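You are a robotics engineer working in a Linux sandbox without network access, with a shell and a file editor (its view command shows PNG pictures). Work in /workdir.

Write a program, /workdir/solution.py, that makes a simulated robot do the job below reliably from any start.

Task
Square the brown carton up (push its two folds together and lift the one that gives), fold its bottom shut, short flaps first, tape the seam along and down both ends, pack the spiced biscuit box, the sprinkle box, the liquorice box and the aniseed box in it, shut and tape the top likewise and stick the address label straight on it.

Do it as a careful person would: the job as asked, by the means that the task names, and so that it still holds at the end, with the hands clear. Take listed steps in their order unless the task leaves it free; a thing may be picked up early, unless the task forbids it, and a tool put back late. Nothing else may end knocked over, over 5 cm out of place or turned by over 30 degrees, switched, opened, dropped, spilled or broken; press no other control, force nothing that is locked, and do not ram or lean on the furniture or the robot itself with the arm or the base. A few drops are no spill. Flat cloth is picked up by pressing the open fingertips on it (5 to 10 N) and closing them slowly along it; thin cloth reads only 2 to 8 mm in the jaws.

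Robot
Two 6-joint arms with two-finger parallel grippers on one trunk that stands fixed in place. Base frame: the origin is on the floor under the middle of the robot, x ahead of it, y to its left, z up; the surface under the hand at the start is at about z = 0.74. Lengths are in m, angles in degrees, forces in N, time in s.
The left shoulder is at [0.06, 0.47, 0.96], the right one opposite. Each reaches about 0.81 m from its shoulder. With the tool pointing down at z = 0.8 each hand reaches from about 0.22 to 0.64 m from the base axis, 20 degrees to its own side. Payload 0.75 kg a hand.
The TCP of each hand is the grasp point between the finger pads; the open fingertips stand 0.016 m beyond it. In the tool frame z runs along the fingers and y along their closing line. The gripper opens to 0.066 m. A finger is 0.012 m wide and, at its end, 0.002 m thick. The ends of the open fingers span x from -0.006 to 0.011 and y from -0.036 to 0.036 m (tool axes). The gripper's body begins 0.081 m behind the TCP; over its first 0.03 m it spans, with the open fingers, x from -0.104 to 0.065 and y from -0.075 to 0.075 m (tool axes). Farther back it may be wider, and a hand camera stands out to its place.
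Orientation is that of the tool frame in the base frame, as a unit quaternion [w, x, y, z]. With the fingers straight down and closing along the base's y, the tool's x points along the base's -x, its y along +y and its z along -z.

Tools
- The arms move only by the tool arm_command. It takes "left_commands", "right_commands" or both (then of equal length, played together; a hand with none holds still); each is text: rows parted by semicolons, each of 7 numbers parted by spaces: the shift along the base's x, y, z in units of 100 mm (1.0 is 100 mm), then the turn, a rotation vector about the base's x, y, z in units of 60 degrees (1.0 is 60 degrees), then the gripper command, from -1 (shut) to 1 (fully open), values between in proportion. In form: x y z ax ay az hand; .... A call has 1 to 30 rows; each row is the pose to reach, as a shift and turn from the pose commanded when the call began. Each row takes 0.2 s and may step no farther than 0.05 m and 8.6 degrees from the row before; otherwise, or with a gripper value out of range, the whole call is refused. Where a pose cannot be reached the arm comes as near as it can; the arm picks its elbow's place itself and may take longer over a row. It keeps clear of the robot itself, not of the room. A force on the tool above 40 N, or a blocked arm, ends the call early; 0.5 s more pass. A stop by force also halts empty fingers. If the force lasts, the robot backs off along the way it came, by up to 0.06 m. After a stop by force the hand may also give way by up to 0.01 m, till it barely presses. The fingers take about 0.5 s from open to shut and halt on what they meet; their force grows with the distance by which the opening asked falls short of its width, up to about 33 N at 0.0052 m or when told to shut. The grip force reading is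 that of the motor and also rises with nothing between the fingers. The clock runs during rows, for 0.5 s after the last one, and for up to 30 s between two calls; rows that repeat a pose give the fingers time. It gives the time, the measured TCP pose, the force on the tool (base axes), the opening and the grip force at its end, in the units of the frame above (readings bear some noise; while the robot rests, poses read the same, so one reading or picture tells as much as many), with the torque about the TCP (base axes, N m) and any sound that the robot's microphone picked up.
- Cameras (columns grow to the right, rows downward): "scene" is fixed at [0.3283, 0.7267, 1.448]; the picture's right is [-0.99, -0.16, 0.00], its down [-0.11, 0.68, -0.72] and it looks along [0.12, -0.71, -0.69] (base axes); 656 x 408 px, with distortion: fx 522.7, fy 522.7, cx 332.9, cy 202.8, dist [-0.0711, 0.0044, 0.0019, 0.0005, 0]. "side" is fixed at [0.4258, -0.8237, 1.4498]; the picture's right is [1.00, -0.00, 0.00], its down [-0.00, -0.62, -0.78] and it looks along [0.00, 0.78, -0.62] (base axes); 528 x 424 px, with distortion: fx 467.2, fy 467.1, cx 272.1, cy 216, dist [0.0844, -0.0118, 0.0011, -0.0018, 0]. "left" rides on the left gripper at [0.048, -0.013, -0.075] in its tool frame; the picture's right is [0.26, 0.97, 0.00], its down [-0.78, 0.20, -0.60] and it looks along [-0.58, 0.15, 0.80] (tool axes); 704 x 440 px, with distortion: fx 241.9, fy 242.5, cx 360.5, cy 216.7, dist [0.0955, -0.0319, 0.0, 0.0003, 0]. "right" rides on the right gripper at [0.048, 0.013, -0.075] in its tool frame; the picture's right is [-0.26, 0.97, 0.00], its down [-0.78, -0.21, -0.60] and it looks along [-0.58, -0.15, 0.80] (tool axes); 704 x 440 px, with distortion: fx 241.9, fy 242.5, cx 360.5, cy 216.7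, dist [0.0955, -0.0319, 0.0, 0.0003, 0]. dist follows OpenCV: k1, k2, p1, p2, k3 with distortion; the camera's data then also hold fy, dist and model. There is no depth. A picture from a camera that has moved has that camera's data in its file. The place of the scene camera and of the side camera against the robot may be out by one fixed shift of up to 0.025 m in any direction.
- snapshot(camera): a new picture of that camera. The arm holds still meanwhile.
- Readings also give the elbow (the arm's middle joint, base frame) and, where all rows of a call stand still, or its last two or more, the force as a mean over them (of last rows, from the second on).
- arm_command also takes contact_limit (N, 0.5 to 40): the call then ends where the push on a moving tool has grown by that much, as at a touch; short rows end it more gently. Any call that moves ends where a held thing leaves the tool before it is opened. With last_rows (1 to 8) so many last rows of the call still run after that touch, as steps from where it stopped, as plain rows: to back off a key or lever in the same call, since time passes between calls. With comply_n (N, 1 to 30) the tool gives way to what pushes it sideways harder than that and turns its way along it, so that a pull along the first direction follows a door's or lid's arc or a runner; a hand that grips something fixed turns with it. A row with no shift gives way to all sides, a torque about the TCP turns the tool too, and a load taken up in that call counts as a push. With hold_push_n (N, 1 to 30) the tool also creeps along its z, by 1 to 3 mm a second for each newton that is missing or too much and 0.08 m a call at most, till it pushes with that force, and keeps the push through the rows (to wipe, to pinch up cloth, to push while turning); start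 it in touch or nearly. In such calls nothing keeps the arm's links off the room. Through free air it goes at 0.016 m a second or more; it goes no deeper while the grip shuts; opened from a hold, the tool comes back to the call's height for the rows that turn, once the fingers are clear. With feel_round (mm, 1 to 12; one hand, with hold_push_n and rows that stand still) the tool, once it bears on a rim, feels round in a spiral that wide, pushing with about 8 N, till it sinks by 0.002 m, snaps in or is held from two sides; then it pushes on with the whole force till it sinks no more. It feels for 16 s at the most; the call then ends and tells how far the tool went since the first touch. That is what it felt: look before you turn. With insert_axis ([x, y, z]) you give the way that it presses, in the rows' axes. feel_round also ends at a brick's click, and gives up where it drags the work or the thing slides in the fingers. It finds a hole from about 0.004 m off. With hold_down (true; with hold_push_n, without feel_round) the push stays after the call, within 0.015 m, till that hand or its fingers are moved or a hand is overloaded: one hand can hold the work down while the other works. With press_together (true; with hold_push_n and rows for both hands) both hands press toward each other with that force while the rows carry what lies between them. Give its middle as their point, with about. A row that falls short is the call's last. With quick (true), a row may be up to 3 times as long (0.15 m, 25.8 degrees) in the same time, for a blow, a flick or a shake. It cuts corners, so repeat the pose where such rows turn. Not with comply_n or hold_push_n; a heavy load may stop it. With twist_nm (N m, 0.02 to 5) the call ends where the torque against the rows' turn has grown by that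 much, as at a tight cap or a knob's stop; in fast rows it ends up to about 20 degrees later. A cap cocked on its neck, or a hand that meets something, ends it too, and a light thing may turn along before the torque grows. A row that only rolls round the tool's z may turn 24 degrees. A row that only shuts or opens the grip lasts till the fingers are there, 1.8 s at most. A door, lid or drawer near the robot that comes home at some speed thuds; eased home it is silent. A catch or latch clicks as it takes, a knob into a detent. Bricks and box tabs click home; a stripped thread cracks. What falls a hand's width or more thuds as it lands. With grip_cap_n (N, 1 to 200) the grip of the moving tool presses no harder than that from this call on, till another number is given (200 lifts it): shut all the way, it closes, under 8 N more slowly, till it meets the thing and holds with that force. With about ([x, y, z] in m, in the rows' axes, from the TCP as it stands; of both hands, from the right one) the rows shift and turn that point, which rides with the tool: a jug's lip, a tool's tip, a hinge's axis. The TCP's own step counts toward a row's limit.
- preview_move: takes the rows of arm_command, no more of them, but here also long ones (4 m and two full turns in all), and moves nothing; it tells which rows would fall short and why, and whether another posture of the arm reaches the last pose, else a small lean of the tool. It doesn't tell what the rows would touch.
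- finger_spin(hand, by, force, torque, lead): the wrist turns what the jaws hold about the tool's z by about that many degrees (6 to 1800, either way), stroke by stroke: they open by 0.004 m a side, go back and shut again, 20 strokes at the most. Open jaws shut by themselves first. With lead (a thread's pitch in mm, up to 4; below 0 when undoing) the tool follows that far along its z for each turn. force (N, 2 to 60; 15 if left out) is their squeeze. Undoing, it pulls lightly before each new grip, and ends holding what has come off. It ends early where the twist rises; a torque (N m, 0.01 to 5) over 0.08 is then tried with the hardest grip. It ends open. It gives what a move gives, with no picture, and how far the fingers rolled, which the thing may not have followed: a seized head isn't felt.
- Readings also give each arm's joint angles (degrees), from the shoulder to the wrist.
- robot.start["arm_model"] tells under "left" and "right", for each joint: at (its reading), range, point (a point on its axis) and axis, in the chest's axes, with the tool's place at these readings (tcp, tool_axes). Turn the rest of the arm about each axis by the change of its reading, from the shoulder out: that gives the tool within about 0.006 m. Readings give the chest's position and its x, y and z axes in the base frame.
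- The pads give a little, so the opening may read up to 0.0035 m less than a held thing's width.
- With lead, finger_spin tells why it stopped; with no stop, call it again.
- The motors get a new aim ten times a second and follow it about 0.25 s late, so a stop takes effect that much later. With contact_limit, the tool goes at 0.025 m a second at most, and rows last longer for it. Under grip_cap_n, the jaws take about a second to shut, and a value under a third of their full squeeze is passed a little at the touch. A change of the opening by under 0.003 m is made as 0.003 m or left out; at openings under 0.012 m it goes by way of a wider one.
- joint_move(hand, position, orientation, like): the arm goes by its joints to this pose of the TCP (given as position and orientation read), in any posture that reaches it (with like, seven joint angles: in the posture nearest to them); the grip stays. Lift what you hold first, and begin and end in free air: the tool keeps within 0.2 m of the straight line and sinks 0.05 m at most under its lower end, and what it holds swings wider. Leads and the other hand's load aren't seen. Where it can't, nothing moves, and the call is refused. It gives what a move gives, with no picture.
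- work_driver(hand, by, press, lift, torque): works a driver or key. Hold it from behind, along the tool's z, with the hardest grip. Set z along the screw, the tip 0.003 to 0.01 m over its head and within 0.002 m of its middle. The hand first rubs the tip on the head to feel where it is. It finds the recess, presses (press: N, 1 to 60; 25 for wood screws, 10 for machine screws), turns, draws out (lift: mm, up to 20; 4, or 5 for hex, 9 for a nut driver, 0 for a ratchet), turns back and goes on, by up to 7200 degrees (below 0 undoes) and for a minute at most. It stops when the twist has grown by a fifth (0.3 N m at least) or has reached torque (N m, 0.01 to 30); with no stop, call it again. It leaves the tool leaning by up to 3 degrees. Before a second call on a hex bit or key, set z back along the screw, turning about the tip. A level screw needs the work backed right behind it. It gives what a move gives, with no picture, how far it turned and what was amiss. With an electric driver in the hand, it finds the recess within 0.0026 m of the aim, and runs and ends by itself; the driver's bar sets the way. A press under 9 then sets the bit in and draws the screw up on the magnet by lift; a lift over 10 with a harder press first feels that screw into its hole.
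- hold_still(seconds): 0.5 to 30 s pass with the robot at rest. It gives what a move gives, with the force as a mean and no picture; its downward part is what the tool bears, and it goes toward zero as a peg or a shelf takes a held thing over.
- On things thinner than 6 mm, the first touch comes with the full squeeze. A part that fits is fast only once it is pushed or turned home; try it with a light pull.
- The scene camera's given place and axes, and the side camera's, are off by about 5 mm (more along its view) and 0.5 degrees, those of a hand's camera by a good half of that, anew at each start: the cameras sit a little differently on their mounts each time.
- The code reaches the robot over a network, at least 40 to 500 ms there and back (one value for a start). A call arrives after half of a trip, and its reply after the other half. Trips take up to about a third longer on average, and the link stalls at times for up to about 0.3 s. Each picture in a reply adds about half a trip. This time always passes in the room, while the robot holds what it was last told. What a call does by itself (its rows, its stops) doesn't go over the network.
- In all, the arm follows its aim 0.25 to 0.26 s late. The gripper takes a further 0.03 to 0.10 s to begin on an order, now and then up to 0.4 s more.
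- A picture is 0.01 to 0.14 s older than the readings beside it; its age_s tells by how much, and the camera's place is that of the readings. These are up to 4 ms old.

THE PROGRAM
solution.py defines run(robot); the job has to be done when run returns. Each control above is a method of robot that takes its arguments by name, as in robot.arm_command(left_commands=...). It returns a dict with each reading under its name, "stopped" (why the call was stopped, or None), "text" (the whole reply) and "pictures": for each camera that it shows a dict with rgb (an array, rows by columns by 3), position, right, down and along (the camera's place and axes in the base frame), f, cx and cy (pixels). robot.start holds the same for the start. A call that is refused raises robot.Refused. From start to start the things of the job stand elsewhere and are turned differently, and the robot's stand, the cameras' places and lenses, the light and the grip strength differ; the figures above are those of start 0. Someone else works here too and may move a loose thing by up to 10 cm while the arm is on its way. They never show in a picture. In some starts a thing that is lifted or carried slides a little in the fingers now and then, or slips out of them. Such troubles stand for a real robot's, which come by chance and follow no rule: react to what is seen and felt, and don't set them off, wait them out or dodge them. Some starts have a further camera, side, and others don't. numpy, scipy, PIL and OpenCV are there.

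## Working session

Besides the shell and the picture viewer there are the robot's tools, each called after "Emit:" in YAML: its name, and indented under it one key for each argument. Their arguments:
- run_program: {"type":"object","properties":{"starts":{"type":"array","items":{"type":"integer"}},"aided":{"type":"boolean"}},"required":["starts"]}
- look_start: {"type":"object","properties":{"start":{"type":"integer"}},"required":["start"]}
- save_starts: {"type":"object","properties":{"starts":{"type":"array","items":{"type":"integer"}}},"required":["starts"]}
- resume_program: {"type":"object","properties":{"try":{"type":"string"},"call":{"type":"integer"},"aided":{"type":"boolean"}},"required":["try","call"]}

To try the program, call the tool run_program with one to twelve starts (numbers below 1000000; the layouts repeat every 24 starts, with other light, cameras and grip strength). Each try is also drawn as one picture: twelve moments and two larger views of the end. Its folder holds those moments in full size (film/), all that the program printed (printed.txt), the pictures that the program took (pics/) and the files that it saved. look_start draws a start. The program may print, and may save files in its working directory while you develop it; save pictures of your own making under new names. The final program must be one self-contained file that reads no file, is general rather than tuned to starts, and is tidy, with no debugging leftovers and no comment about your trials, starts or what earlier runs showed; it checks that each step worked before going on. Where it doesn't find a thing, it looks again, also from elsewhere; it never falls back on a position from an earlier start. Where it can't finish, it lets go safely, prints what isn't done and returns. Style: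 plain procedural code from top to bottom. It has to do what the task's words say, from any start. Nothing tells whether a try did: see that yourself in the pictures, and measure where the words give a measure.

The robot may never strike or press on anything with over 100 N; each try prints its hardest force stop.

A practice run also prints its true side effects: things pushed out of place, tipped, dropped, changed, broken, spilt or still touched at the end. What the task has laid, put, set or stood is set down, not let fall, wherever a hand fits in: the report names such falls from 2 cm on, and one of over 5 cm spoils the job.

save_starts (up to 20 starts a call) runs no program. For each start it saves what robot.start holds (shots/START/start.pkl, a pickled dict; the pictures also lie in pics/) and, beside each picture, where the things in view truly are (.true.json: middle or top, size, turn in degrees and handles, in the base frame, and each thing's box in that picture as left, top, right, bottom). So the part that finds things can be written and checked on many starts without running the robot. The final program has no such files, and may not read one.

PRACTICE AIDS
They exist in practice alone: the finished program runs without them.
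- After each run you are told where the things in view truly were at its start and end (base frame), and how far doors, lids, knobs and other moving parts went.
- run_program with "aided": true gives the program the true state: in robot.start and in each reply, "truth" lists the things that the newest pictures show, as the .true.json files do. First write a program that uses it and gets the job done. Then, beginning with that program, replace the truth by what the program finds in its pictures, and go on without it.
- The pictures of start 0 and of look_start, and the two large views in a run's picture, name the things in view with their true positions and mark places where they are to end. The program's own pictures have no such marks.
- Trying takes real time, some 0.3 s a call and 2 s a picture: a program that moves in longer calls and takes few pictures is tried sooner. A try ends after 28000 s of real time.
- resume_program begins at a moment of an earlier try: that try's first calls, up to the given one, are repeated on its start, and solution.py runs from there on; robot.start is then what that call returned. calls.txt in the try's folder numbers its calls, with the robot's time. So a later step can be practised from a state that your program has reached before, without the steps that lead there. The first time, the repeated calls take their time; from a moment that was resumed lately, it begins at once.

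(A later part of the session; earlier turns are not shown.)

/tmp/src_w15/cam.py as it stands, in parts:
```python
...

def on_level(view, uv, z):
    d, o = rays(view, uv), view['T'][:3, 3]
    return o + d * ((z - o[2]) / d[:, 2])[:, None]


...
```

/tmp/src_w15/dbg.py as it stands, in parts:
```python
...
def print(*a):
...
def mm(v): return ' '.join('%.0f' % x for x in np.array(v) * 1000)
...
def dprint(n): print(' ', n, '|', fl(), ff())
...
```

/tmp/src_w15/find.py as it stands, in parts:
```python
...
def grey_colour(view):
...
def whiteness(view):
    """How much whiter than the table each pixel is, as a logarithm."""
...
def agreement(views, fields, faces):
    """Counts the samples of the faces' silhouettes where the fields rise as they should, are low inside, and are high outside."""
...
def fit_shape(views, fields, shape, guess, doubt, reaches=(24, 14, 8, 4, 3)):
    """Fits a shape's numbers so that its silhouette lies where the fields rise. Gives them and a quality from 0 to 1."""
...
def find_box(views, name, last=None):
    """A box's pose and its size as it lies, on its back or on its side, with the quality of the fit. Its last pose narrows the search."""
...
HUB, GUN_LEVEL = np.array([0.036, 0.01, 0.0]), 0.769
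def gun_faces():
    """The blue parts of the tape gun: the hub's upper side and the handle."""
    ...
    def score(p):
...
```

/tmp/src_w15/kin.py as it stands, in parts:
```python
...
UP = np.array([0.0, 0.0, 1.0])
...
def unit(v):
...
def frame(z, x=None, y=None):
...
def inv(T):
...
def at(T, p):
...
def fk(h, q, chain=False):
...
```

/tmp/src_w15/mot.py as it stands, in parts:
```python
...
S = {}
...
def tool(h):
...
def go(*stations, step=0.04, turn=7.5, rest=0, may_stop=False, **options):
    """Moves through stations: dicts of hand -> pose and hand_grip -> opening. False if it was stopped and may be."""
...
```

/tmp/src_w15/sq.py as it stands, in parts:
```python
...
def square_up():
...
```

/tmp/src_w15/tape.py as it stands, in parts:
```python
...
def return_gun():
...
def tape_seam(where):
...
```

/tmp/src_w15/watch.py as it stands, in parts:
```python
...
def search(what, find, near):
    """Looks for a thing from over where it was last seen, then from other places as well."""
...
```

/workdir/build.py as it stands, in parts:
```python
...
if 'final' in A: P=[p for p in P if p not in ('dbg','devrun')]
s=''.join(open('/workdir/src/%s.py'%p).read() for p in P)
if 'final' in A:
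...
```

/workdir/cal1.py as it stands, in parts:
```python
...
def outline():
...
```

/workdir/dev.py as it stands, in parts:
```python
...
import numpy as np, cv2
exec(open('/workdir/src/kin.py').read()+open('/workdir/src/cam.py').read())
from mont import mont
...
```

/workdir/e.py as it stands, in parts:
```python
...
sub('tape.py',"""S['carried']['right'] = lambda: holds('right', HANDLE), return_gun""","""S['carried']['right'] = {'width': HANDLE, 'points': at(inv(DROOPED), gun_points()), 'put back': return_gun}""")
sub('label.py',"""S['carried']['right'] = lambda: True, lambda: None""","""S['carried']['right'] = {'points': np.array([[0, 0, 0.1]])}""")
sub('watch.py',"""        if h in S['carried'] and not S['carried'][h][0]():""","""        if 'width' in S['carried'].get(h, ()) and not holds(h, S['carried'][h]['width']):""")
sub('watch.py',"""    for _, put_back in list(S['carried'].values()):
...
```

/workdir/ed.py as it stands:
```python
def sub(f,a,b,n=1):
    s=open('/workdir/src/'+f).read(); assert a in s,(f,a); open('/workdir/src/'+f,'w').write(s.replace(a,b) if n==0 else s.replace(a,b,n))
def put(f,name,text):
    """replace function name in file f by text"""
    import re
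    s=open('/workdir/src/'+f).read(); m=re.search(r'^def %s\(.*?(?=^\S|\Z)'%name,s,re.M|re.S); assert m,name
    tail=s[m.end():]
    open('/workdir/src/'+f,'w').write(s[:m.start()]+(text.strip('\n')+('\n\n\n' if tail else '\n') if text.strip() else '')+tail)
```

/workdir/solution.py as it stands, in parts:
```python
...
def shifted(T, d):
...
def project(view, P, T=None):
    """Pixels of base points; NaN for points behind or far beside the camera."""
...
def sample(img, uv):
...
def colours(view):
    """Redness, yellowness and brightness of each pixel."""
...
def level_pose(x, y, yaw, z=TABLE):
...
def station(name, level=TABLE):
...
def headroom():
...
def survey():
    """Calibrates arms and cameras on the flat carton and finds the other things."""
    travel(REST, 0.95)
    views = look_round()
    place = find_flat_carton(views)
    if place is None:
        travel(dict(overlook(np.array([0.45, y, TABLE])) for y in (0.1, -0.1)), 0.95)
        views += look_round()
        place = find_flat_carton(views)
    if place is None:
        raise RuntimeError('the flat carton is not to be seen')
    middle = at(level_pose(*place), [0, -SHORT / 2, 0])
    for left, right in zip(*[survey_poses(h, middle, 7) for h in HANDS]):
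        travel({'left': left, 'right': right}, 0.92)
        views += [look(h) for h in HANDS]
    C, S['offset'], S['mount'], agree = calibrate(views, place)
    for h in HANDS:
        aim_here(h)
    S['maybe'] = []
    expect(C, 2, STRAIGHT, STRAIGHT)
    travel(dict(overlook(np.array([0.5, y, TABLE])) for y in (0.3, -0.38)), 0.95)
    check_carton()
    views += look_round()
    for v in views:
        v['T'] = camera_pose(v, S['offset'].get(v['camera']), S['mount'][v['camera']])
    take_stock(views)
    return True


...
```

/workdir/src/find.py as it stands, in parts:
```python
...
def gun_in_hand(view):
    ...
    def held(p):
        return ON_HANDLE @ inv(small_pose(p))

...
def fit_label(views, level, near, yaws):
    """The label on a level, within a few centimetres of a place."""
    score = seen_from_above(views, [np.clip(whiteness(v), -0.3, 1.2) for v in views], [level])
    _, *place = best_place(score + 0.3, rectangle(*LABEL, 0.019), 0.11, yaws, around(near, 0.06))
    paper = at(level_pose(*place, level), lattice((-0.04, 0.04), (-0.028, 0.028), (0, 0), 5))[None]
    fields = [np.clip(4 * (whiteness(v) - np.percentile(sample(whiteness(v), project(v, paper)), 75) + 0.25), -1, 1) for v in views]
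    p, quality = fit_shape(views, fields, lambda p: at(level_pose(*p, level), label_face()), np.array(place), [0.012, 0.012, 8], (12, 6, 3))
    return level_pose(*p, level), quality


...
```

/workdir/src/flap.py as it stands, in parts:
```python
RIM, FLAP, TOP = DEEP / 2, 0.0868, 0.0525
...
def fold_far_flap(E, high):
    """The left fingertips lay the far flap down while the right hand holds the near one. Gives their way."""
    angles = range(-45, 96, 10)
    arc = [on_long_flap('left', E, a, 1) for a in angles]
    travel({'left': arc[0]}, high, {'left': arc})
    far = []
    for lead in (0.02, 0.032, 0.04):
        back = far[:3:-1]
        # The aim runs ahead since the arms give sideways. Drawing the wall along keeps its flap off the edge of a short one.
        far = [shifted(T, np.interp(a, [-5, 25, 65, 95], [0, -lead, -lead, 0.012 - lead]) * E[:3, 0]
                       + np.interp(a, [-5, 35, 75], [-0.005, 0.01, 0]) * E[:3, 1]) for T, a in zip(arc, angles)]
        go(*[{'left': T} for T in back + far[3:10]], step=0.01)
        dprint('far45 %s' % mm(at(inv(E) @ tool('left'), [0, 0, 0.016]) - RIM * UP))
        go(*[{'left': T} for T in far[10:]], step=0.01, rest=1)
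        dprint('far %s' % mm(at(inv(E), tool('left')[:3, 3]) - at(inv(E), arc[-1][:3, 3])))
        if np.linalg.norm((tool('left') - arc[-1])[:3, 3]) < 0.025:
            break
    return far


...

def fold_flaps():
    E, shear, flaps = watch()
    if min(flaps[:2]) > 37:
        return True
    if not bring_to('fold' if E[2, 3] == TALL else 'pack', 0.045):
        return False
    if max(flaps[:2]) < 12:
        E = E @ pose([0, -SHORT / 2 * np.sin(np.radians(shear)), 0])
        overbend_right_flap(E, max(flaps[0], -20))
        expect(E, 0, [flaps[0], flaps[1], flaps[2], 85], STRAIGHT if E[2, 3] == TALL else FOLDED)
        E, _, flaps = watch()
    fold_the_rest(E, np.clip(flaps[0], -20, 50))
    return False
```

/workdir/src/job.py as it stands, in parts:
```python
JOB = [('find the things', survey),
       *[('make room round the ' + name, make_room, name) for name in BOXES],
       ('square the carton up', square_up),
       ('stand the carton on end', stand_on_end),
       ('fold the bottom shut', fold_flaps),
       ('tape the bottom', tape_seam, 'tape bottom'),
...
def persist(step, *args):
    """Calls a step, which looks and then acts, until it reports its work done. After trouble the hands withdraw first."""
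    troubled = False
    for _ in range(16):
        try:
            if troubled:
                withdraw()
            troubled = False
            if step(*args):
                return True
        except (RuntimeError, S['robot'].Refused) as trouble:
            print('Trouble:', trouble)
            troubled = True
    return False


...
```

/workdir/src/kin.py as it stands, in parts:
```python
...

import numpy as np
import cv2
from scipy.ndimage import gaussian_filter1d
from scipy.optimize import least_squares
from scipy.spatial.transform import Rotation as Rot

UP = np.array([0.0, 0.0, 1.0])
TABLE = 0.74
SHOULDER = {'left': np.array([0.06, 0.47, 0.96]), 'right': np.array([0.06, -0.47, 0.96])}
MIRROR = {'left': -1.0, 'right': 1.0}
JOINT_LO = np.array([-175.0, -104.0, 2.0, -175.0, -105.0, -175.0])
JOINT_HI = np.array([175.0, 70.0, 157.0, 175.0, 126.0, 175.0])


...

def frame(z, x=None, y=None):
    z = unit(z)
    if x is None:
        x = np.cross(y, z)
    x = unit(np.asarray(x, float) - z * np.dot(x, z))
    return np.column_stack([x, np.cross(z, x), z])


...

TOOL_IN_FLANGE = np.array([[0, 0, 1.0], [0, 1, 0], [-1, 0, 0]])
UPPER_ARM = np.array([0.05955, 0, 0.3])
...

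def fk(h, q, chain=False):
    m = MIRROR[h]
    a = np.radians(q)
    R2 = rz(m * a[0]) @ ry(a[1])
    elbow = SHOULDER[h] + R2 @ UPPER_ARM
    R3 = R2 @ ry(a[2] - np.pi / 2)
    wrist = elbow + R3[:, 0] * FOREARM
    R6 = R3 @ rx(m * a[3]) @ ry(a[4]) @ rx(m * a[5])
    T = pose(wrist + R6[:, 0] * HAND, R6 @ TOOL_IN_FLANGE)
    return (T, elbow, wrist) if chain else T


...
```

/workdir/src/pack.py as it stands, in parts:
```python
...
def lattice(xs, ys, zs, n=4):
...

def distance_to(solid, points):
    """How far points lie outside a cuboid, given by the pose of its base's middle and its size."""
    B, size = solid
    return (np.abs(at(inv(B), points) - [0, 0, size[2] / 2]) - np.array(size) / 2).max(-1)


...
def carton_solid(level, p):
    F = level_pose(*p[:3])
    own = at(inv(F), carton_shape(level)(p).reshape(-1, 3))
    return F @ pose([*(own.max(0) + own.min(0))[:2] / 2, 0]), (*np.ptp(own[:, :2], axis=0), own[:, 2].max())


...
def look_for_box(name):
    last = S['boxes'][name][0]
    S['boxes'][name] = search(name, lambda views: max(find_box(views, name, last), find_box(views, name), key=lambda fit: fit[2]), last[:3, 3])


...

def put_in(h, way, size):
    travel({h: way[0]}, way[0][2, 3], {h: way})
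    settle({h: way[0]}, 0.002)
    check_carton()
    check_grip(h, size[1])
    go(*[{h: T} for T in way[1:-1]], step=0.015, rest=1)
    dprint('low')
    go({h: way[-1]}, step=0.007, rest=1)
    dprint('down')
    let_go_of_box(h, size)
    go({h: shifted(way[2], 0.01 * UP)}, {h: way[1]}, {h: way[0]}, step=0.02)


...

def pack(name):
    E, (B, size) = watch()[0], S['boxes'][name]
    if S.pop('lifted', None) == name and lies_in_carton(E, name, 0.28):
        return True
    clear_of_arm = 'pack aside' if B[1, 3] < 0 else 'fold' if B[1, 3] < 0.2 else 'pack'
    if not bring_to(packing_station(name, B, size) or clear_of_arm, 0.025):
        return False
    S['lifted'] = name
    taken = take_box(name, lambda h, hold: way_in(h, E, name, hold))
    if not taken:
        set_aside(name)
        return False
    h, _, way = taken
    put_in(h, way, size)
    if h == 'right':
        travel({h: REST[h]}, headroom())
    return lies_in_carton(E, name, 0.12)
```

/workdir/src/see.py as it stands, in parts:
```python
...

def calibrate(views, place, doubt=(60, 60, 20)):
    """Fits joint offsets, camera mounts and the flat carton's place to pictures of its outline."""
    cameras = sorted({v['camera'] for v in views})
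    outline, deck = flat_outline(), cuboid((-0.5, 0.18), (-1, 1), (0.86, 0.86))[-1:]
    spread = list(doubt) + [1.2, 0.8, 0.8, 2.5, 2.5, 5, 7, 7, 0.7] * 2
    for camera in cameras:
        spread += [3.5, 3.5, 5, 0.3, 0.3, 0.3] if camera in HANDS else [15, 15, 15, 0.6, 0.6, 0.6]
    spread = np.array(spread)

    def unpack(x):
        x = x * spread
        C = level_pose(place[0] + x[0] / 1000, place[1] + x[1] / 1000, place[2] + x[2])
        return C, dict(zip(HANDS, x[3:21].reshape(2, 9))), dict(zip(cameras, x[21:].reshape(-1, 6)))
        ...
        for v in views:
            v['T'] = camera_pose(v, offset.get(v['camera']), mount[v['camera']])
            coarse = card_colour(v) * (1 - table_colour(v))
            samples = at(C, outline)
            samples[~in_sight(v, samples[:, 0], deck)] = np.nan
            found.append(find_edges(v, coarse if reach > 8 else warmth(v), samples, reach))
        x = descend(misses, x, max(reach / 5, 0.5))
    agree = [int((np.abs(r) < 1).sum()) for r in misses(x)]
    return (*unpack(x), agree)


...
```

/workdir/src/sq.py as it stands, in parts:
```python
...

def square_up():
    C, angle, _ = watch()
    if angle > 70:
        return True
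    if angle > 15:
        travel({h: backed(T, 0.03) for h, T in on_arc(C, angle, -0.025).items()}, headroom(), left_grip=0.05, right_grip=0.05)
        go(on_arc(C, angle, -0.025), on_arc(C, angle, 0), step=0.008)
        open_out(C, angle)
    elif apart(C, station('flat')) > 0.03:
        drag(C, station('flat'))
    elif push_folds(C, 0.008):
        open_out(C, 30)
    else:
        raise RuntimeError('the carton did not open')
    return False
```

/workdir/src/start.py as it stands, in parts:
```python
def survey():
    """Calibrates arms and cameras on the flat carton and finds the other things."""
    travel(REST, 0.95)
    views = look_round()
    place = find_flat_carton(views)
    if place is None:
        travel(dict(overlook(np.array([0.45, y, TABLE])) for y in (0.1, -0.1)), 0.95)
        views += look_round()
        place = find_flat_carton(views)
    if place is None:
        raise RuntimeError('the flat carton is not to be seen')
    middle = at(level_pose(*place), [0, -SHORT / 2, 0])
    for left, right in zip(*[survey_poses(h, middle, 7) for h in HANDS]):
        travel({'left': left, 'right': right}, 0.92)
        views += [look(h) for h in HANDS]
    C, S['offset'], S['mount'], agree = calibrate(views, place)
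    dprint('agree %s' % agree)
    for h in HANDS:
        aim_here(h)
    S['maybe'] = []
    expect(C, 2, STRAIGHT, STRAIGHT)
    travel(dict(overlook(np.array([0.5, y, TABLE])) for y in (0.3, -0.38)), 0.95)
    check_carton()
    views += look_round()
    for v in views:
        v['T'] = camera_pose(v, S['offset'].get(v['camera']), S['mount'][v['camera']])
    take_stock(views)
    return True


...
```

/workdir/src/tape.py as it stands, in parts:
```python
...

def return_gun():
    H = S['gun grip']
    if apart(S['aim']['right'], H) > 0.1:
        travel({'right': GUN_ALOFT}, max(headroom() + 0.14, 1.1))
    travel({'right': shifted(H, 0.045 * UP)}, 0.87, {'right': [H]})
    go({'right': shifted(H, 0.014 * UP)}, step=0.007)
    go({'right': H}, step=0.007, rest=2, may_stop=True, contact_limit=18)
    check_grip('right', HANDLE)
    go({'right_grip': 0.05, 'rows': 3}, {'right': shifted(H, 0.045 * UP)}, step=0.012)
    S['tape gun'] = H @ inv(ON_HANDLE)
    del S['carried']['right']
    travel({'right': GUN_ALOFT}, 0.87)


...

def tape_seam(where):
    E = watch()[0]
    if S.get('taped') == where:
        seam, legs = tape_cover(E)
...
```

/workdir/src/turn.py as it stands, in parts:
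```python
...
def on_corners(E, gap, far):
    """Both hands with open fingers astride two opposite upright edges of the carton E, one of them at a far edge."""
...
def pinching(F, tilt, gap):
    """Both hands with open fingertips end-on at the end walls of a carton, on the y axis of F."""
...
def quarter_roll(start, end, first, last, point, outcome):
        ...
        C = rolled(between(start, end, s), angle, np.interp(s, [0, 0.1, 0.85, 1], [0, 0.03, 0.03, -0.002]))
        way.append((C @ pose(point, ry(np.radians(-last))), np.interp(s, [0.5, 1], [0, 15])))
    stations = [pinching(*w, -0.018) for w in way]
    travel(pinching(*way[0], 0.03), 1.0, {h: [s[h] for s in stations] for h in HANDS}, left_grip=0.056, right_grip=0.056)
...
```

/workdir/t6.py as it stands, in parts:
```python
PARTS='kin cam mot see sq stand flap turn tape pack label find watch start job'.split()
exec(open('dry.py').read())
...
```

```bash
cd /workdir && cp -r src /tmp/src_w16a && python3 - <<'E'
from ed import *
import re
def cut(f,name):
    s=open('/workdir/src/'+f).read(); m=re.search(r'^def %s\(.*?(?=^\S|\Z)'%name,s,re.M|re.S); t=m.group(0).strip('\n'); put(f,name,''); return t
def head(f,text):
    s=open('/workdir/src/'+f).read().lstrip('\n'); open('/workdir/src/'+f,'w').write('\n\n# %s\n\n'%text+s)
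sub('flap.py',"if min(flaps[:2]) > 37:","if min(flaps[:2]) > 32 and sum(flaps[:2]) > 80:")
sub('flap.py',"""    for lead in (0.02, 0.032, 0.04):
        back = far[:3:-1]
""","""    for lead in (0.02, 0.032, 0.04):
        back = far[:3:-1]
""")
sub('flap.py',"""        go(*[{'left': T} for T in back + far[3:10]], step=0.01)
        dprint('far45 %s' % mm(at(inv(E) @ tool('left'), [0, 0, 0.016]) - RIM * UP))
        go(*[{'left': T} for T in far[10:]], step=0.01, rest=1)
""","""        go(*[{'left': T} for T in back + far[3:10]], step=0.01)
        go(*[{'left': T} for T in far[10:]], step=0.01, rest=1)
""")
sub('turn.py',"np.interp(s, [0.5, 1], [0, 15])))\n    stations = [pinching(*w, -0.018) for w in way]",
 "np.interp(s, [0.5, 1], [0, 15])))\n    stations = [pinching(*w, gap) for w, gap in zip(way, [-0.018] * 10 + [-0.016, -0.014, -0.013])]")
# geometry
rot=cut('kin.py','rot'); open('src/dbg.py','a').write(rot+'\n')
cut('cam.py','rays');cut('cam.py','on_level')
moved=[cut('pack.py','lattice'),cut('find.py','cuboid'),cut('pack.py','distance_to'),cut('see.py','level_pose'),cut('see.py','ramp'),cut('kin.py','small_pose')]
s=open('src/kin.py').read().rstrip('\n')+'\n'
s=s.replace("from scipy.optimize import least_squares\n","").replace("import numpy as np\nimport cv2\n","import cv2\nimport numpy as np\n")
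s='''"""Erects a carton, packs four boxes in it, tapes it shut and labels it.

The job is the list JOB at the end. Each of its steps looks, acts on what it sees and is called again until a look shows it done.
Poses are 4 x 4 matrices in the base frame; h names a hand. An upright carton's frame E has y along its seam and z up.
"""
'''+s
arm="""SHOULDER = {'left': np.array([0.06, 0.47, 0.96]), 'right': np.array([0.06, -0.47, 0.96])}
MIRROR = {'left': -1.0, 'right': 1.0}
JOINT_LO = np.array([-175.0, -104.0, 2.0, -175.0, -105.0, -175.0])
JOINT_HI = np.array([175.0, 70.0, 157.0, 175.0, 126.0, 175.0])
"""
s=s.replace(arm,'').replace("\nUP = np.array","\n# Geometry\n\nUP = np.array")
s=s.replace("TOOL_IN_FLANGE = np.array(",'\n\n\n'.join(moved[::-1])+"\n\n\n# The arms' kinematics\n\n"+arm+"TOOL_IN_FLANGE = np.array(",1)
s=s.replace('''def fk(h, q, chain=False):
''','''def fk(h, q, chain=False):
    """The hand's pose for six joint angles; with chain, the places of elbow and wrist too."""
''')
s=s.replace('''def frame(z, x=None, y=None):
    z = unit(z)
    if x is None:
        x = np.cross(y, z)
''','''def frame(z, x):
    """The axes whose z is given and whose x lies as near as may be to a direction."""
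    z = unit(z)
''')
open('src/kin.py','w').write(s)
for f,t in (('cam.py','Pictures'),('mot.py','Moving the arms'),('see.py','Colours, edges and calibration'),('sq.py','Squaring the carton up'),('stand.py','Standing the carton on end'),
            ('flap.py','Folding the flaps'),('turn.py','Sliding the carton and turning it over'),('tape.py','Taping'),('pack.py','Packing'),('label.py','The label'),
            ('find.py','Finding the things'),('watch.py','Keeping track of the carton'),('job.py','The job')): head(f,t)
sub('see.py',"""    \"\"\"Fits joint offsets, camera mounts and the flat carton's place to pictures of its outline.\"\"\"""",
 """    \"\"\"Fits the flat carton's place, joint offsets and camera mounts to pictures of its outline.\"\"\"""")
sub('see.py',"""    return (*unpack(x), agree)""","""    dprint('agree %s' % agree)
    if np.percentile(agree, 25) < 30:
        raise RuntimeError('the pictures of the flat carton do not agree')
    return unpack(x)""")
sub('see.py',"def calibrate(views, place, doubt=(60, 60, 20)):","def calibrate(views, place):")
sub('see.py',"spread = list(doubt) + [1.2","spread = [60, 60, 20] + [1.2")
sub('find.py',"""    C, S['offset'], S['mount'], agree = calibrate(views, place)
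    dprint('agree %s' % agree)
""","""    C, S['offset'], S['mount'] = calibrate(views, place)
""")
sub('sq.py',"def square_up():\n",'def square_up():\n    """Drags the flat carton to where both hands reach its folds, and opens it to a tube."""\n')
sub('flap.py',"def fold_flaps():\n",'def fold_flaps():\n    """Folds the upper flaps, the short ones first, until the long ones stay half shut over them."""\n')
sub('tape.py',"def return_gun():\n",'def return_gun():\n    """Sets the gun down where it was taken."""\n')
sub('tape.py',"def tape_seam(where):\n",'def tape_seam(where):\n    """Tapes the upper seam and both ends at a station, while the left hand holds the flaps down."""\n')
sub('pack.py',"def put_in(h, way, size):\n",'def put_in(h, way, size):\n    """Sets a held box down in the carton."""\n')
sub('pack.py',"def pack(name):\n",'def pack(name):\n    """Puts a box in the carton, by way of a handier place if need be, and looks whether it lies there."""\n')
sub('job.py',"except (RuntimeError, S['robot'].Refused) as trouble:\n            print('Trouble:', trouble)\n",
 "except Exception as trouble:\n            print('Trouble:', trouble)\n            dprint(traceback.format_exc()) if not isinstance(trouble, RuntimeError) else 0\n")
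for f in 'kin cam mot see sq stand flap turn tape pack label find watch start job'.split():
    s=open('src/%s.py'%f).read().rstrip('\n')+'\n'; open('src/%s.py'%f,'w').write(s)
E
grep -n "frame(.*y=" src/*.py | head; python3 build.py final && python3 -m pyflakes solution.py 2>&1 | head; awk 'length>140 {print FILENAME": "FNR": "$0}' solution.py | cut -c1-200; python3 - <<'E'
import re
s=open('/workdir/solution.py').read()
print(len(re.findall(r'\n\n\n\n',s)), [m for m in re.findall(r'\S\n\n?(?=def )',s)][:5])
exec(s)
E
```

```text
python3.13: No module named pyflakes
solution.py: 837:     go({'left': shifted(left, [0, 0.03, 0.005]), 'step': 0.005}, {'left': shifted(left, [0, 0.09, 0.15])}, {'left': shifted(left, [0, 0.25, 0.25])})
solution.py: 947:         go({'left': holding_near_flap('left', E, -10), 'right': shifted(first[0], -0.03 * UP)}, *[{'right': T} for T in first[1:]], step=0.012)
solution.py: 950:     go(*[{'right': T} for T in deep[-8:]], {'right': shifted(deep[-1], E[:3, :3] @ OUT['right'] * 0.012)}, step=0.012, rest=2, contact_limit=28)
solution.py: 1033:     return on_corners(E, gap, far) if far else pinching(E @ pose([-0.02, 0, 0.03]), 12, np.interp(gap, [-0.003, 0.015, 0.05], [-0.018, 0.01, 0.03]))
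solution.py: 1101:         quarter_roll(start @ pose([(RIM + FLAP - TOP) / 2, 0, 0]), goal, 90, 0, [-0.045, 0, 0.032], (station('pack', SQUAT), 0, STRAIGHT, FOLDED))
solution.py: 1229:     """The right hand on the handle of the lying gun, turned a little if that suits the arm, and its ease there in degrees or millimetres."""
solution.py: 1317:     travel({h: sighting(h, at(E, [0.17 if h == 'left' else -0.1, -0.3 * m, TOP + 0.17]), middle, 20) for h, m in MIRROR.items()}, headroom())
solution.py: 1321:         yellow = sample(colours(view)[1], project(view, at(E, np.array(line)[:, None] + np.outer([-0.012, 0.012, -0.055, 0.055], [1, 0, 0]))))
solution.py: 1465:     S['boxes'][name] = search(name, lambda views: max(find_box(views, name, last), find_box(views, name), key=lambda fit: fit[2]), last[:3, 3])
solution.py: 1620:         field = (yellow < 0.55 * np.median(sample(yellow, uv))) & (red < np.median(sample(red, uv))) & (bright < np.median(sample(bright, uv)))
solution.py: 1693:     paper = sample(grey_colour(view) * (whiteness(view) > 0.4), project(view, lattice((-0.02, 0.02), (-0.005, 0.005), (0.026, 0.036), 9).reshape(9, 81, 3)))
solution.py: 1884:     p, quality = max((fit_shape(views, fields, lambda p: at(level_pose(*p, GUN_LEVEL), gun_faces()), np.array(place), [0.015, 0.015, 8], (14, 8, 4, 3))
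solution.py: 1969:         return score(p) if k > 1 else agreement(views, fields, shape(p)) @ [0.3, -1, 0] + sum(flap_contrast(v, shape(p), 1 + 3 * k) for v in views)
0 ['s\n\n', 'd\n\n', 'e\n', 's\n\n']Traceback (most recent call last):
  File "<stdin>", line 64, in <module>
  File "/workdir/ed.py", line 2, in sub
    s=open('/workdir/src/'+f).read(); assert a in s,(f,a); open('/workdir/src/'+f,'w').write(s.replace(a,b) if n==0 else s.replace(a,b,n))
                                             ^^^^^^
AssertionError: ('find.py', "    C, S['offset'], S['mount'], agree = calibrate(views, place)\n    dprint('agree %s' % agree)\n")
```

```bash
cd /workdir && python3 - <<'E'
from ed import *
sub('start.py',"""    C, S['offset'], S['mount'], agree = calibrate(views, place)
    dprint('agree %s' % agree)
""","""    C, S['offset'], S['mount'] = calibrate(views, place)
""")
sub('sq.py',"def square_up():\n",'def square_up():\n    """Drags the flat carton to where both hands reach its folds, and opens it to a tube."""\n')
sub('flap.py',"def fold_flaps():\n",'def fold_flaps():\n    """Folds the upper flaps, the short ones first, until the long ones stay half shut over them."""\n')
sub('tape.py',"def return_gun():\n",'def return_gun():\n    """Sets the gun down where it was taken."""\n')
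sub('tape.py',"def tape_seam(where):\n",'def tape_seam(where):\n    """Tapes the upper seam and both ends at a station, while the left hand holds the flaps down."""\n')
sub('pack.py',"def put_in(h, way, size):\n",'def put_in(h, way, size):\n    """Sets a held box down in the carton."""\n')
sub('pack.py',"def pack(name):\n",'def pack(name):\n    """Puts a box in the carton, by way of a handier place if need be, and looks whether it lies there."""\n')
sub('job.py',"except (RuntimeError, S['robot'].Refused) as trouble:\n            print('Trouble:', trouble)\n",
 "except Exception as trouble:\n            print('Trouble:', trouble)\n            dprint(traceback.format_exc()) if not isinstance(trouble, RuntimeError) else 0\n")
# long lines
sub('sq.py',"    go({'left': shifted(left, [0, 0.03, 0.005]), 'step': 0.005}, {'left': shifted(left, [0, 0.09, 0.15])}, {'left': shifted(left, [0, 0.25, 0.25])})",
 "    go({'left': shifted(left, [0, 0.03, 0.005]), 'step': 0.005},\n       {'left': shifted(left, [0, 0.09, 0.15])}, {'left': shifted(left, [0, 0.25, 0.25])})")
sub('flap.py',"shifted(first[0], -0.03 * UP)}, *[{'right': T}","shifted(first[0], -0.03 * UP)},\n           *[{'right': T}")
sub('flap.py',"OUT['right'] * 0.012)}, step=0.012","OUT['right'] * 0.012)},\n       step=0.012")
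sub('turn.py',"    return on_corners(E, gap, far) if far else pinching(","    if far:\n        return on_corners(E, gap, far)\n    return pinching(")
sub('turn.py',"[-0.045, 0, 0.032], (station(","[-0.045, 0, 0.032],\n                     (station(")
sub('tape.py',"turned a little if that suits the arm, and its ease there in degrees or millimetres.","turned a little if that suits the arm, and its ease in degrees or mm.")
sub('tape.py',"middle, 20) for h, m in MIRROR.items()}, headroom())","middle, 20)\n            for h, m in MIRROR.items()}, headroom())")
sub('tape.py',"        yellow = sample(colours(view)[1], project(view, at(E, np.array(line)[:, None] + np.outer([-0.012, 0.012, -0.055, 0.055], [1, 0, 0]))))",
 "        points = at(E, np.array(line)[:, None] + np.outer([-0.012, 0.012, -0.055, 0.055], [1, 0, 0]))\n        yellow = sample(colours(view)[1], project(view, points))")
sub('pack.py',"""    last = S['boxes'][name][0]
    S['boxes'][name] = search(name, lambda views: max(find_box(views, name, last), find_box(views, name), key=lambda fit: fit[2]), last[:3, 3])""",
"""    def find(views):
        return max(find_box(views, name, last), find_box(views, name), key=lambda fit: fit[2])

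    last = S['boxes'][name][0]
    S['boxes'][name] = search(name, find, last[:3, 3])""")
sub('pack.py',"        field = (yellow < 0.55 * np.median(sample(yellow, uv))) & (red < np.median(sample(red, uv))) & (bright < np.median(sample(bright, uv)))",
 "        usual = [np.median(sample(c, uv)) for c in (red, yellow, bright)]\n        field = (red < usual[0]) & (yellow < 0.55 * usual[1]) & (bright < usual[2])")
sub('label.py',"    paper = sample(grey_colour(view) * (whiteness(view) > 0.4), project(view, lattice((-0.02, 0.02), (-0.005, 0.005), (0.026, 0.036), 9).reshape(9, 81, 3)))",
 "    points = lattice((-0.02, 0.02), (-0.005, 0.005), (0.026, 0.036), 9).reshape(9, 81, 3)\n    paper = sample(grey_colour(view) * (whiteness(view) > 0.4), project(view, points))")
sub('find.py',"""    p, quality = max((fit_shape(views, fields, lambda p: at(level_pose(*p, GUN_LEVEL), gun_faces()), np.array(place), [0.015, 0.015, 8], (14, 8, 4, 3))
                      for place in places), key=lambda fit: fit[1])""",
"""    fits = [fit_shape(views, fields, lambda p: at(level_pose(*p, GUN_LEVEL), gun_faces()), np.array(place),
                      [0.015, 0.015, 8], (14, 8, 4, 3)) for place in places]
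    p, quality = max(fits, key=lambda fit: fit[1])""")
sub('find.py',"        return score(p) if k > 1 else agreement(","        if k > 1:\n            return score(p)\n        return agreement(")
for f in 'kin cam mot see sq stand flap turn tape pack label find watch start job'.split():
    s=open('src/%s.py'%f).read().rstrip('\n')+'\n'; open('src/%s.py'%f,'w').write(s)
s=open('src/start.py').read().lstrip('\n'); open('src/start.py','w').write('\n\n# The first survey\n\n'+s)
E
python3 build.py final && awk 'length>140 {print FILENAME": "FNR": "$0}' solution.py | cut -c1-200; python3 - <<'E'
import re,ast,builtins
s=open('/workdir/solution.py').read()
print(len(re.findall(r'\n\n\n\n',s)), re.findall(r'.*\S\n\n?(?=def )',s))
G={};exec(s,G)
t=ast.parse(s)
for f in t.body:
    if isinstance(f,ast.FunctionDef):
        st={n.id for n in ast.walk(f) if isinstance(n,ast.Name) and isinstance(n.ctx,ast.Store)}|{n.arg for n in ast.walk(f) if isinstance(n,ast.arg)}|{n.name for n in ast.walk(f) if isinstance(n,(ast.FunctionDef,ast.ExceptHandler))}
        ld={n.id for n in ast.walk(f) if isinstance(n,ast.Name) and isinstance(n.ctx,ast.Load)}
        u=[x for x in ld-st if x not in G and not hasattr(builtins,x)]
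        if u: print('undefined',f.name,u)
E
head -30 solution.py; grep -n "^#" solution.py; grep -n "_calibrate(" src/devrun.py
```

```text
0 ['# Pictures\n\n', '# Standing the carton on end\n\n', '@functools.cache\n', '# Finding the things\n\n', '# The first survey\n\n']
"""Erects a carton, packs four boxes in it, tapes it shut and labels it.

The job is the list JOB at the end. Each of its steps looks, acts on what it sees and is called again until a look shows it done.
Poses are 4 x 4 matrices in the base frame; h names a hand. An upright carton's frame E has y along its seam and z up.
"""
import functools
import itertools

import cv2
import numpy as np
from scipy.ndimage import gaussian_filter1d
from scipy.spatial.transform import Rotation as Rot

# Geometry

UP = np.array([0.0, 0.0, 1.0])
TABLE = 0.74


def unit(v):
    v = np.asarray(v, float)
    return v / np.linalg.norm(v)


def rotvec(M):
    return np.degrees(Rot.from_matrix(M).as_rotvec())


def from_quat(q):
    return Rot.from_quat([q[1], q[2], q[3], q[0]]).as_matrix()
14:# Geometry
117:# The arms' kinematics
164:# Pictures
193:# Moving the arms
523:# Colours, edges and calibration
750:# Squaring the carton up
862:# Standing the carton on end
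899:# Folding the flaps
1020:# Sliding the carton and turning it over
1113:# Taping
1364:# Packing
1670:# The label
1755:# Finding the things
2012:# Keeping track of the carton
2124:# The first survey
2190:# The job
19:    r = _calibrate(views, place, *a)
```

```bash
cd /workdir && rm -rf /tmp/src_w16 && cp -r src /tmp/src_w16 && python3 build.py
```

```text
(no output)
```

```bash
cd /workdir && python3 build.py && wc -l solution.py && ls runs | tail -5
```

```text
2379 solution.py
129_start45
130_start45
131_start45
132_start45
133_start45
```

Emit:
run_program:
  aided: true
  starts: [36,43,45,48,50,57,66,68,52,54,56,58]

```text
start 36: the program ran to its end; ended at 1638 s after 1176 calls; force stops 1, the hardest at 46 N; side effects: none; picture: runs/134_start36/film.png
truly, at the start (base frame, m): brown carton middle [0.286, -0.036, 0.742], turned -90.0 degrees; spiced biscuit box middle [0.284, 0.355, 0.76], turned -101.0 degrees; brown carton inside top [0.241, -0.036, 0.828], turned -90.0 degrees; sprinkle box middle [0.309, 0.18, 0.76], turned 111.0 degrees; liquorice box middle [0.524, 0.142, 0.755], turned -66.0 degrees; aniseed box middle [0.502, 0.004, 0.756], turned -58.0 degrees; address label middle [0.641, -0.363, 0.815], turned -111.0 degrees; brown carton back top flap middle [0.379, -0.206, 0.752], turned to 0.0 degrees (shut 90.0, open 0.0); brown carton back wall middle [0.285, -0.206, 0.752], turned to 178.0 degrees (shut 90.0, open 0.0); brown carton front top flap middle [0.38, -0.037, 0.742], turned to 0.0 degrees (shut 90.0, open 0.0); brown carton back bottom flap middle [0.192, -0.206, 0.752], turned to 0.0 degrees (shut 90.0, open 0.0); brown carton left top flap middle [0.376, -0.001, 0.749], turned to 0.0 degrees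 (shut 90.0, open 0.0); blue tape gun middle [0.35, -0.4, 0.769], turned -14.0 degrees; brown carton left wall middle [0.286, -0.001, 0.749], turned to 2.0 degrees (shut 90.0, open 0.0); brown carton front bottom flap middle [0.192, -0.036, 0.742], turned to 0.0 degrees (shut 90.0, open 0.0); brown carton left bottom flap middle [0.196, -0.001, 0.749], turned to 0.0 degrees (shut 90.0, open 0.0)
truly, at the end (base frame, m): brown carton middle [0.332, -0.167, 0.876], turned -40.0 degrees; spiced biscuit box middle [0.284, 0.355, 0.76], turned -101.0 degrees; brown carton inside top [0.388, -0.101, 0.921], turned -40.0 degrees; sprinkle box middle [0.428, 0.324, 0.76], turned 158.0 degrees; liquorice box middle [0.469, 0.425, 0.755], turned -6.0 degrees; aniseed box middle [0.546, 0.283, 0.756], turned 68.0 degrees; address label middle [0.641, -0.363, 0.815], turned -111.0 degrees; brown carton front bottom flap middle [0.36, -0.134, 0.927], turned to 90.2 degrees (shut 90.0, open 0.0); brown carton right bottom flap middle [0.45, -0.153, 0.923], turned to 90.0 degrees (shut 90.0, open 0.0); brown carton right wall middle [0.483, -0.181, 0.876], turned to 88.6 degrees (shut 90.0, open 0.0); brown carton back bottom flap middle [0.42, -0.07, 0.927], turned to 90.3 degrees (shut 90.0, open 0.0); brown carton left bottom flap middle [0.329, -0.052, 0.923], turned to 90.0 degrees (shut 90.0, open 0.0); brown carton front top flap middle [0.333, -0.167, 0.783], turned to 1.0 degrees (shut 90.0, open 0.0); blue tape gun middle [0.427, -0.391, 0.769], turned -17.0 degrees; brown carton right top flap middle [0.482, -0.181, 0.787], turned to 0.0 degrees (shut 90.0, open 0.0); brown carton left wall middle [0.297, -0.023, 0.876], turned to 88.6 degrees (shut 90.0, open 0.0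)
truly, parts that move: brown carton back top flap turns from 90 (shut) to 0 (open) degrees: 0 at the start, -0.8 to 4.5 on the way, 0 at the end; brown carton back wall turns from 90 (shut) to 0 (open) degrees: 178 at the start, 45 to 178 on the way, 91.4 at the end; brown carton front top flap turns from 90 (shut) to 0 (open) degrees: 0 at the start, 0 to 3.1 on the way, 1 at the end; brown carton back bottom flap turns from 90 (shut) to 0 (open) degrees: 0 at the start, -13.2 to 90.3 on the way, 90.3 at the end; brown carton left top flap turns from 90 (shut) to 0 (open) degrees: 0 at the start, 0 to 0 on the way, -0 at the end; brown carton left wall turns from 90 (shut) to 0 (open) degrees: 2 at the start, 2 to 135 on the way, 88.6 at the end; brown carton front bottom flap turns from 90 (shut) to 0 (open) degrees: 0 at the start, -3.5 to 90.3 on the way, 90.2 at the end; brown carton left bottom flap turns from 90 (shut) to 0 (open) degrees: 0 at the start, 0 to 96.5 on the way, 90 at the end
NOT DONE tape the bottom

start 43: the program ran to its end; ended at 1212 s after 728 calls; force stops 0; side effects: none; picture: runs/134_start43/film.png
truly, at the start (base frame, m): brown carton middle [0.413, -0.062, 0.742], turned -75.0 degrees; spiced biscuit box middle [0.373, 0.236, 0.76], turned 71.0 degrees; brown carton inside top [0.369, -0.073, 0.828], turned -75.0 degrees; sprinkle box middle [0.585, 0.264, 0.76], turned -99.0 degrees; liquorice box middle [0.498, 0.144, 0.755], turned -94.0 degrees; aniseed box middle [0.606, 0.133, 0.756], turned -164.0 degrees; address label middle [0.725, -0.326, 0.815], turned -117.0 degrees; brown carton left wall middle [0.404, -0.028, 0.749], turned to 2.0 degrees (shut 90.0, open 0.0); brown carton left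 top flap middle [0.491, -0.005, 0.749], turned to 0.0 degrees (shut 90.0, open 0.0); brown carton left bottom flap middle [0.317, -0.05, 0.749], turned to 0.0 degrees (shut 90.0, open 0.0); brown carton front bottom flap middle [0.322, -0.085, 0.742], turned to 0.0 degrees (shut 90.0, open 0.0); brown carton front top flap middle [0.503, -0.038, 0.742], turned to 0.0 degrees (shut 90.0, open 0.0); brown carton back bottom flap middle [0.364, -0.25, 0.752], turned to 0.0 degrees (shut 90.0, open 0.0); brown carton back wall middle [0.455, -0.226, 0.752], turned to 178.0 degrees (shut 90.0, open 0.0); brown carton right bottom flap middle [0.377, -0.283, 0.745], turned to -0.0 degrees (shut 90.0, open 0.0); brown carton right wall middle [0.464, -0.261, 0.745], turned to 2.0 degrees (shut 90.0, open 0.0)
truly, at the end (base frame, m): brown carton middle [0.457, -0.026, 0.792], turned -68.0 degrees; address label middle [0.338, -0.072, 0.845], turned 22.0 degrees; brown carton right top flap middle [0.406, -0.133, 0.838], turned to 91.7 degrees (shut 90.0, open 0.0); brown carton right wall middle [0.422, -0.173, 0.792], turned to 89.2 degrees (shut 90.0, open 0.0); brown carton back top flap middle [0.337, -0.077, 0.843], turned to 90.2 degrees (shut 90.0, open 0.0); blue tape gun middle [0.395, -0.426, 0.769], turned -9.0 degrees; brown carton back wall middle [0.297, -0.093, 0.792], turned to 90.8 degrees (shut 90.0, open 0.0); brown carton front top flap middle [0.417, -0.042, 0.843], turned to 90.2 degrees (shut 90.0, open 0.0); brown carton left wall middle [0.332, 0.054, 0.792], turned to 89.2 degrees (shut 90.0, open 0.0); brown carton left top flap middle [0.348, 0.014, 0.839], turned to 89.9 degrees (shut 90.0, open 0.0)
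truly, parts that move: brown carton left wall turns from 90 (shut) to 0 (open) degrees: 2 at the start, 2 to 135 on the way, 89.2 at the end; brown carton left top flap turns from 90 (shut) to 0 (open) degrees: 0 at the start, 0 to 98.7 on the way, 89.9 at the end; brown carton left bottom flap turns from 90 (shut) to 0 (open) degrees: 0 at the start, 0 to 99.3 on the way, 89.7 at the end; brown carton front bottom flap turns from 90 (shut) to 0 (open) degrees: 0 at the start, -2.7 to 90.3 on the way, 90 at the end; brown carton front top flap turns from 90 (shut) to 0 (open) degrees: 0 at the start, -4.7 to 90.3 on the way, 90.2 at the end; brown carton back bottom flap turns from 90 (shut) to 0 (open) degrees: 0 at the start, -15.1 to 90.3 on the way, 90 at the end; brown carton back wall turns from 90 (shut) to 0 (open) degrees: 178 at the start, 45 to 178 on the way, 90.8 at the end; brown carton right bottom flap turns from 90 (shut) to 0 (open) degrees: -0 at the start, -0.1 to 143.4 on the way, 89.7 at the end
all done

start 45: the program ran to its end; ended at 1361 s after 861 calls; force stops 0; side effects: none; picture: runs/134_start45/film.png
truly, at the start (base frame, m): brown carton middle [0.315, 0.009, 0.742], turned -99.0 degrees; spiced biscuit box middle [0.248, 0.309, 0.76], turned 88.0 degrees; brown carton inside top [0.271, 0.016, 0.828], turned -99.0 degrees; sprinkle box middle [0.342, 0.218, 0.76], turned 107.0 degrees; liquorice box middle [0.471, 0.274, 0.755], turned 111.0 degrees; aniseed box middle [0.523, 0.135, 0.756], turned 73.0 degrees; address label middle [0.673, -0.387, 0.815], turned -75.0 degrees; brown carton back wall middle [0.29, -0.159, 0.752], turned to 178.0 degrees (shut 90.0, open 0.0); brown carton back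 top flap middle [0.382, -0.173, 0.752], turned to 0.0 degrees (shut 90.0, open 0.0); brown carton front top flap middle [0.408, -0.005, 0.742], turned to 0.0 degrees (shut 90.0, open 0.0); brown carton left wall middle [0.32, 0.044, 0.749], turned to 2.0 degrees (shut 90.0, open 0.0); brown carton left top flap middle [0.409, 0.03, 0.749], turned to 0.0 degrees (shut 90.0, open 0.0); brown carton back bottom flap middle [0.197, -0.145, 0.752], turned to 0.0 degrees (shut 90.0, open 0.0); brown carton front bottom flap middle [0.222, 0.023, 0.742], turned to 0.0 degrees (shut 90.0, open 0.0); brown carton left bottom flap middle [0.232, 0.057, 0.749], turned to 0.0 degrees (shut 90.0, open 0.0); blue tape gun middle [0.415, -0.436, 0.769], turned -12.0 degrees
truly, at the end (base frame, m): brown carton middle [0.459, -0.029, 0.792], turned -67.0 degrees; address label middle [0.339, -0.082, 0.845], turned 22.0 degrees; brown carton right top flap middle [0.41, -0.136, 0.839], turned to 90.6 degrees (shut 90.0, open 0.0); brown carton right wall middle [0.427, -0.176, 0.792], turned to 89.3 degrees (shut 90.0, open 0.0); brown carton back top flap middle [0.34, -0.081, 0.843], turned to 90.2 degrees (shut 90.0, open 0.0); blue tape gun middle [0.413, -0.438, 0.769], turned -11.0 degrees; brown carton back wall middle [0.3, -0.098, 0.792], turned to 90.7 degrees (shut 90.0, open 0.0); brown carton front top flap middle [0.419, -0.046, 0.843], turned to 90.2 degrees (shut 90.0, open 0.0); brown carton left wall middle [0.332, 0.049, 0.792], turned to 89.3 degrees (shut 90.0, open 0.0); brown carton left top flap middle [0.349, 0.009, 0.839], turned to 89.9 degrees (shut 90.0, open 0.0)
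truly, parts that move: brown carton back wall turns from 90 (shut) to 0 (open) degrees: 178 at the start, 45 to 178 on the way, 90.7 at the end; brown carton back top flap turns from 90 (shut) to 0 (open) degrees: 0 at the start, -8.9 to 90.3 on the way, 90.2 at the end; brown carton front top flap turns from 90 (shut) to 0 (open) degrees: 0 at the start, -2.3 to 90.3 on the way, 90.2 at the end; brown carton left wall turns from 90 (shut) to 0 (open) degrees: 2 at the start, 2 to 135 on the way, 89.3 at the end; brown carton left top flap turns from 90 (shut) to 0 (open) degrees: 0 at the start, 0 to 97.7 on the way, 89.9 at the end; brown carton back bottom flap turns from 90 (shut) to 0 (open) degrees: 0 at the start, -15.1 to 90.3 on the way, 90 at the end; brown carton front bottom flap turns from 90 (shut) to 0 (open) degrees: 0 at the start, -2.8 to 90.3 on the way, 90 at the end; brown carton left bottom flap turns from 90 (shut) to 0 (open) degrees: 0 at the start, 0 to 99.5 on the way, 89.7 at the end
all done

start 48: the program ran to its end; ended at 1809 s after 1035 calls; force stops 0; side effects: none; picture: runs/134_start48/film.png
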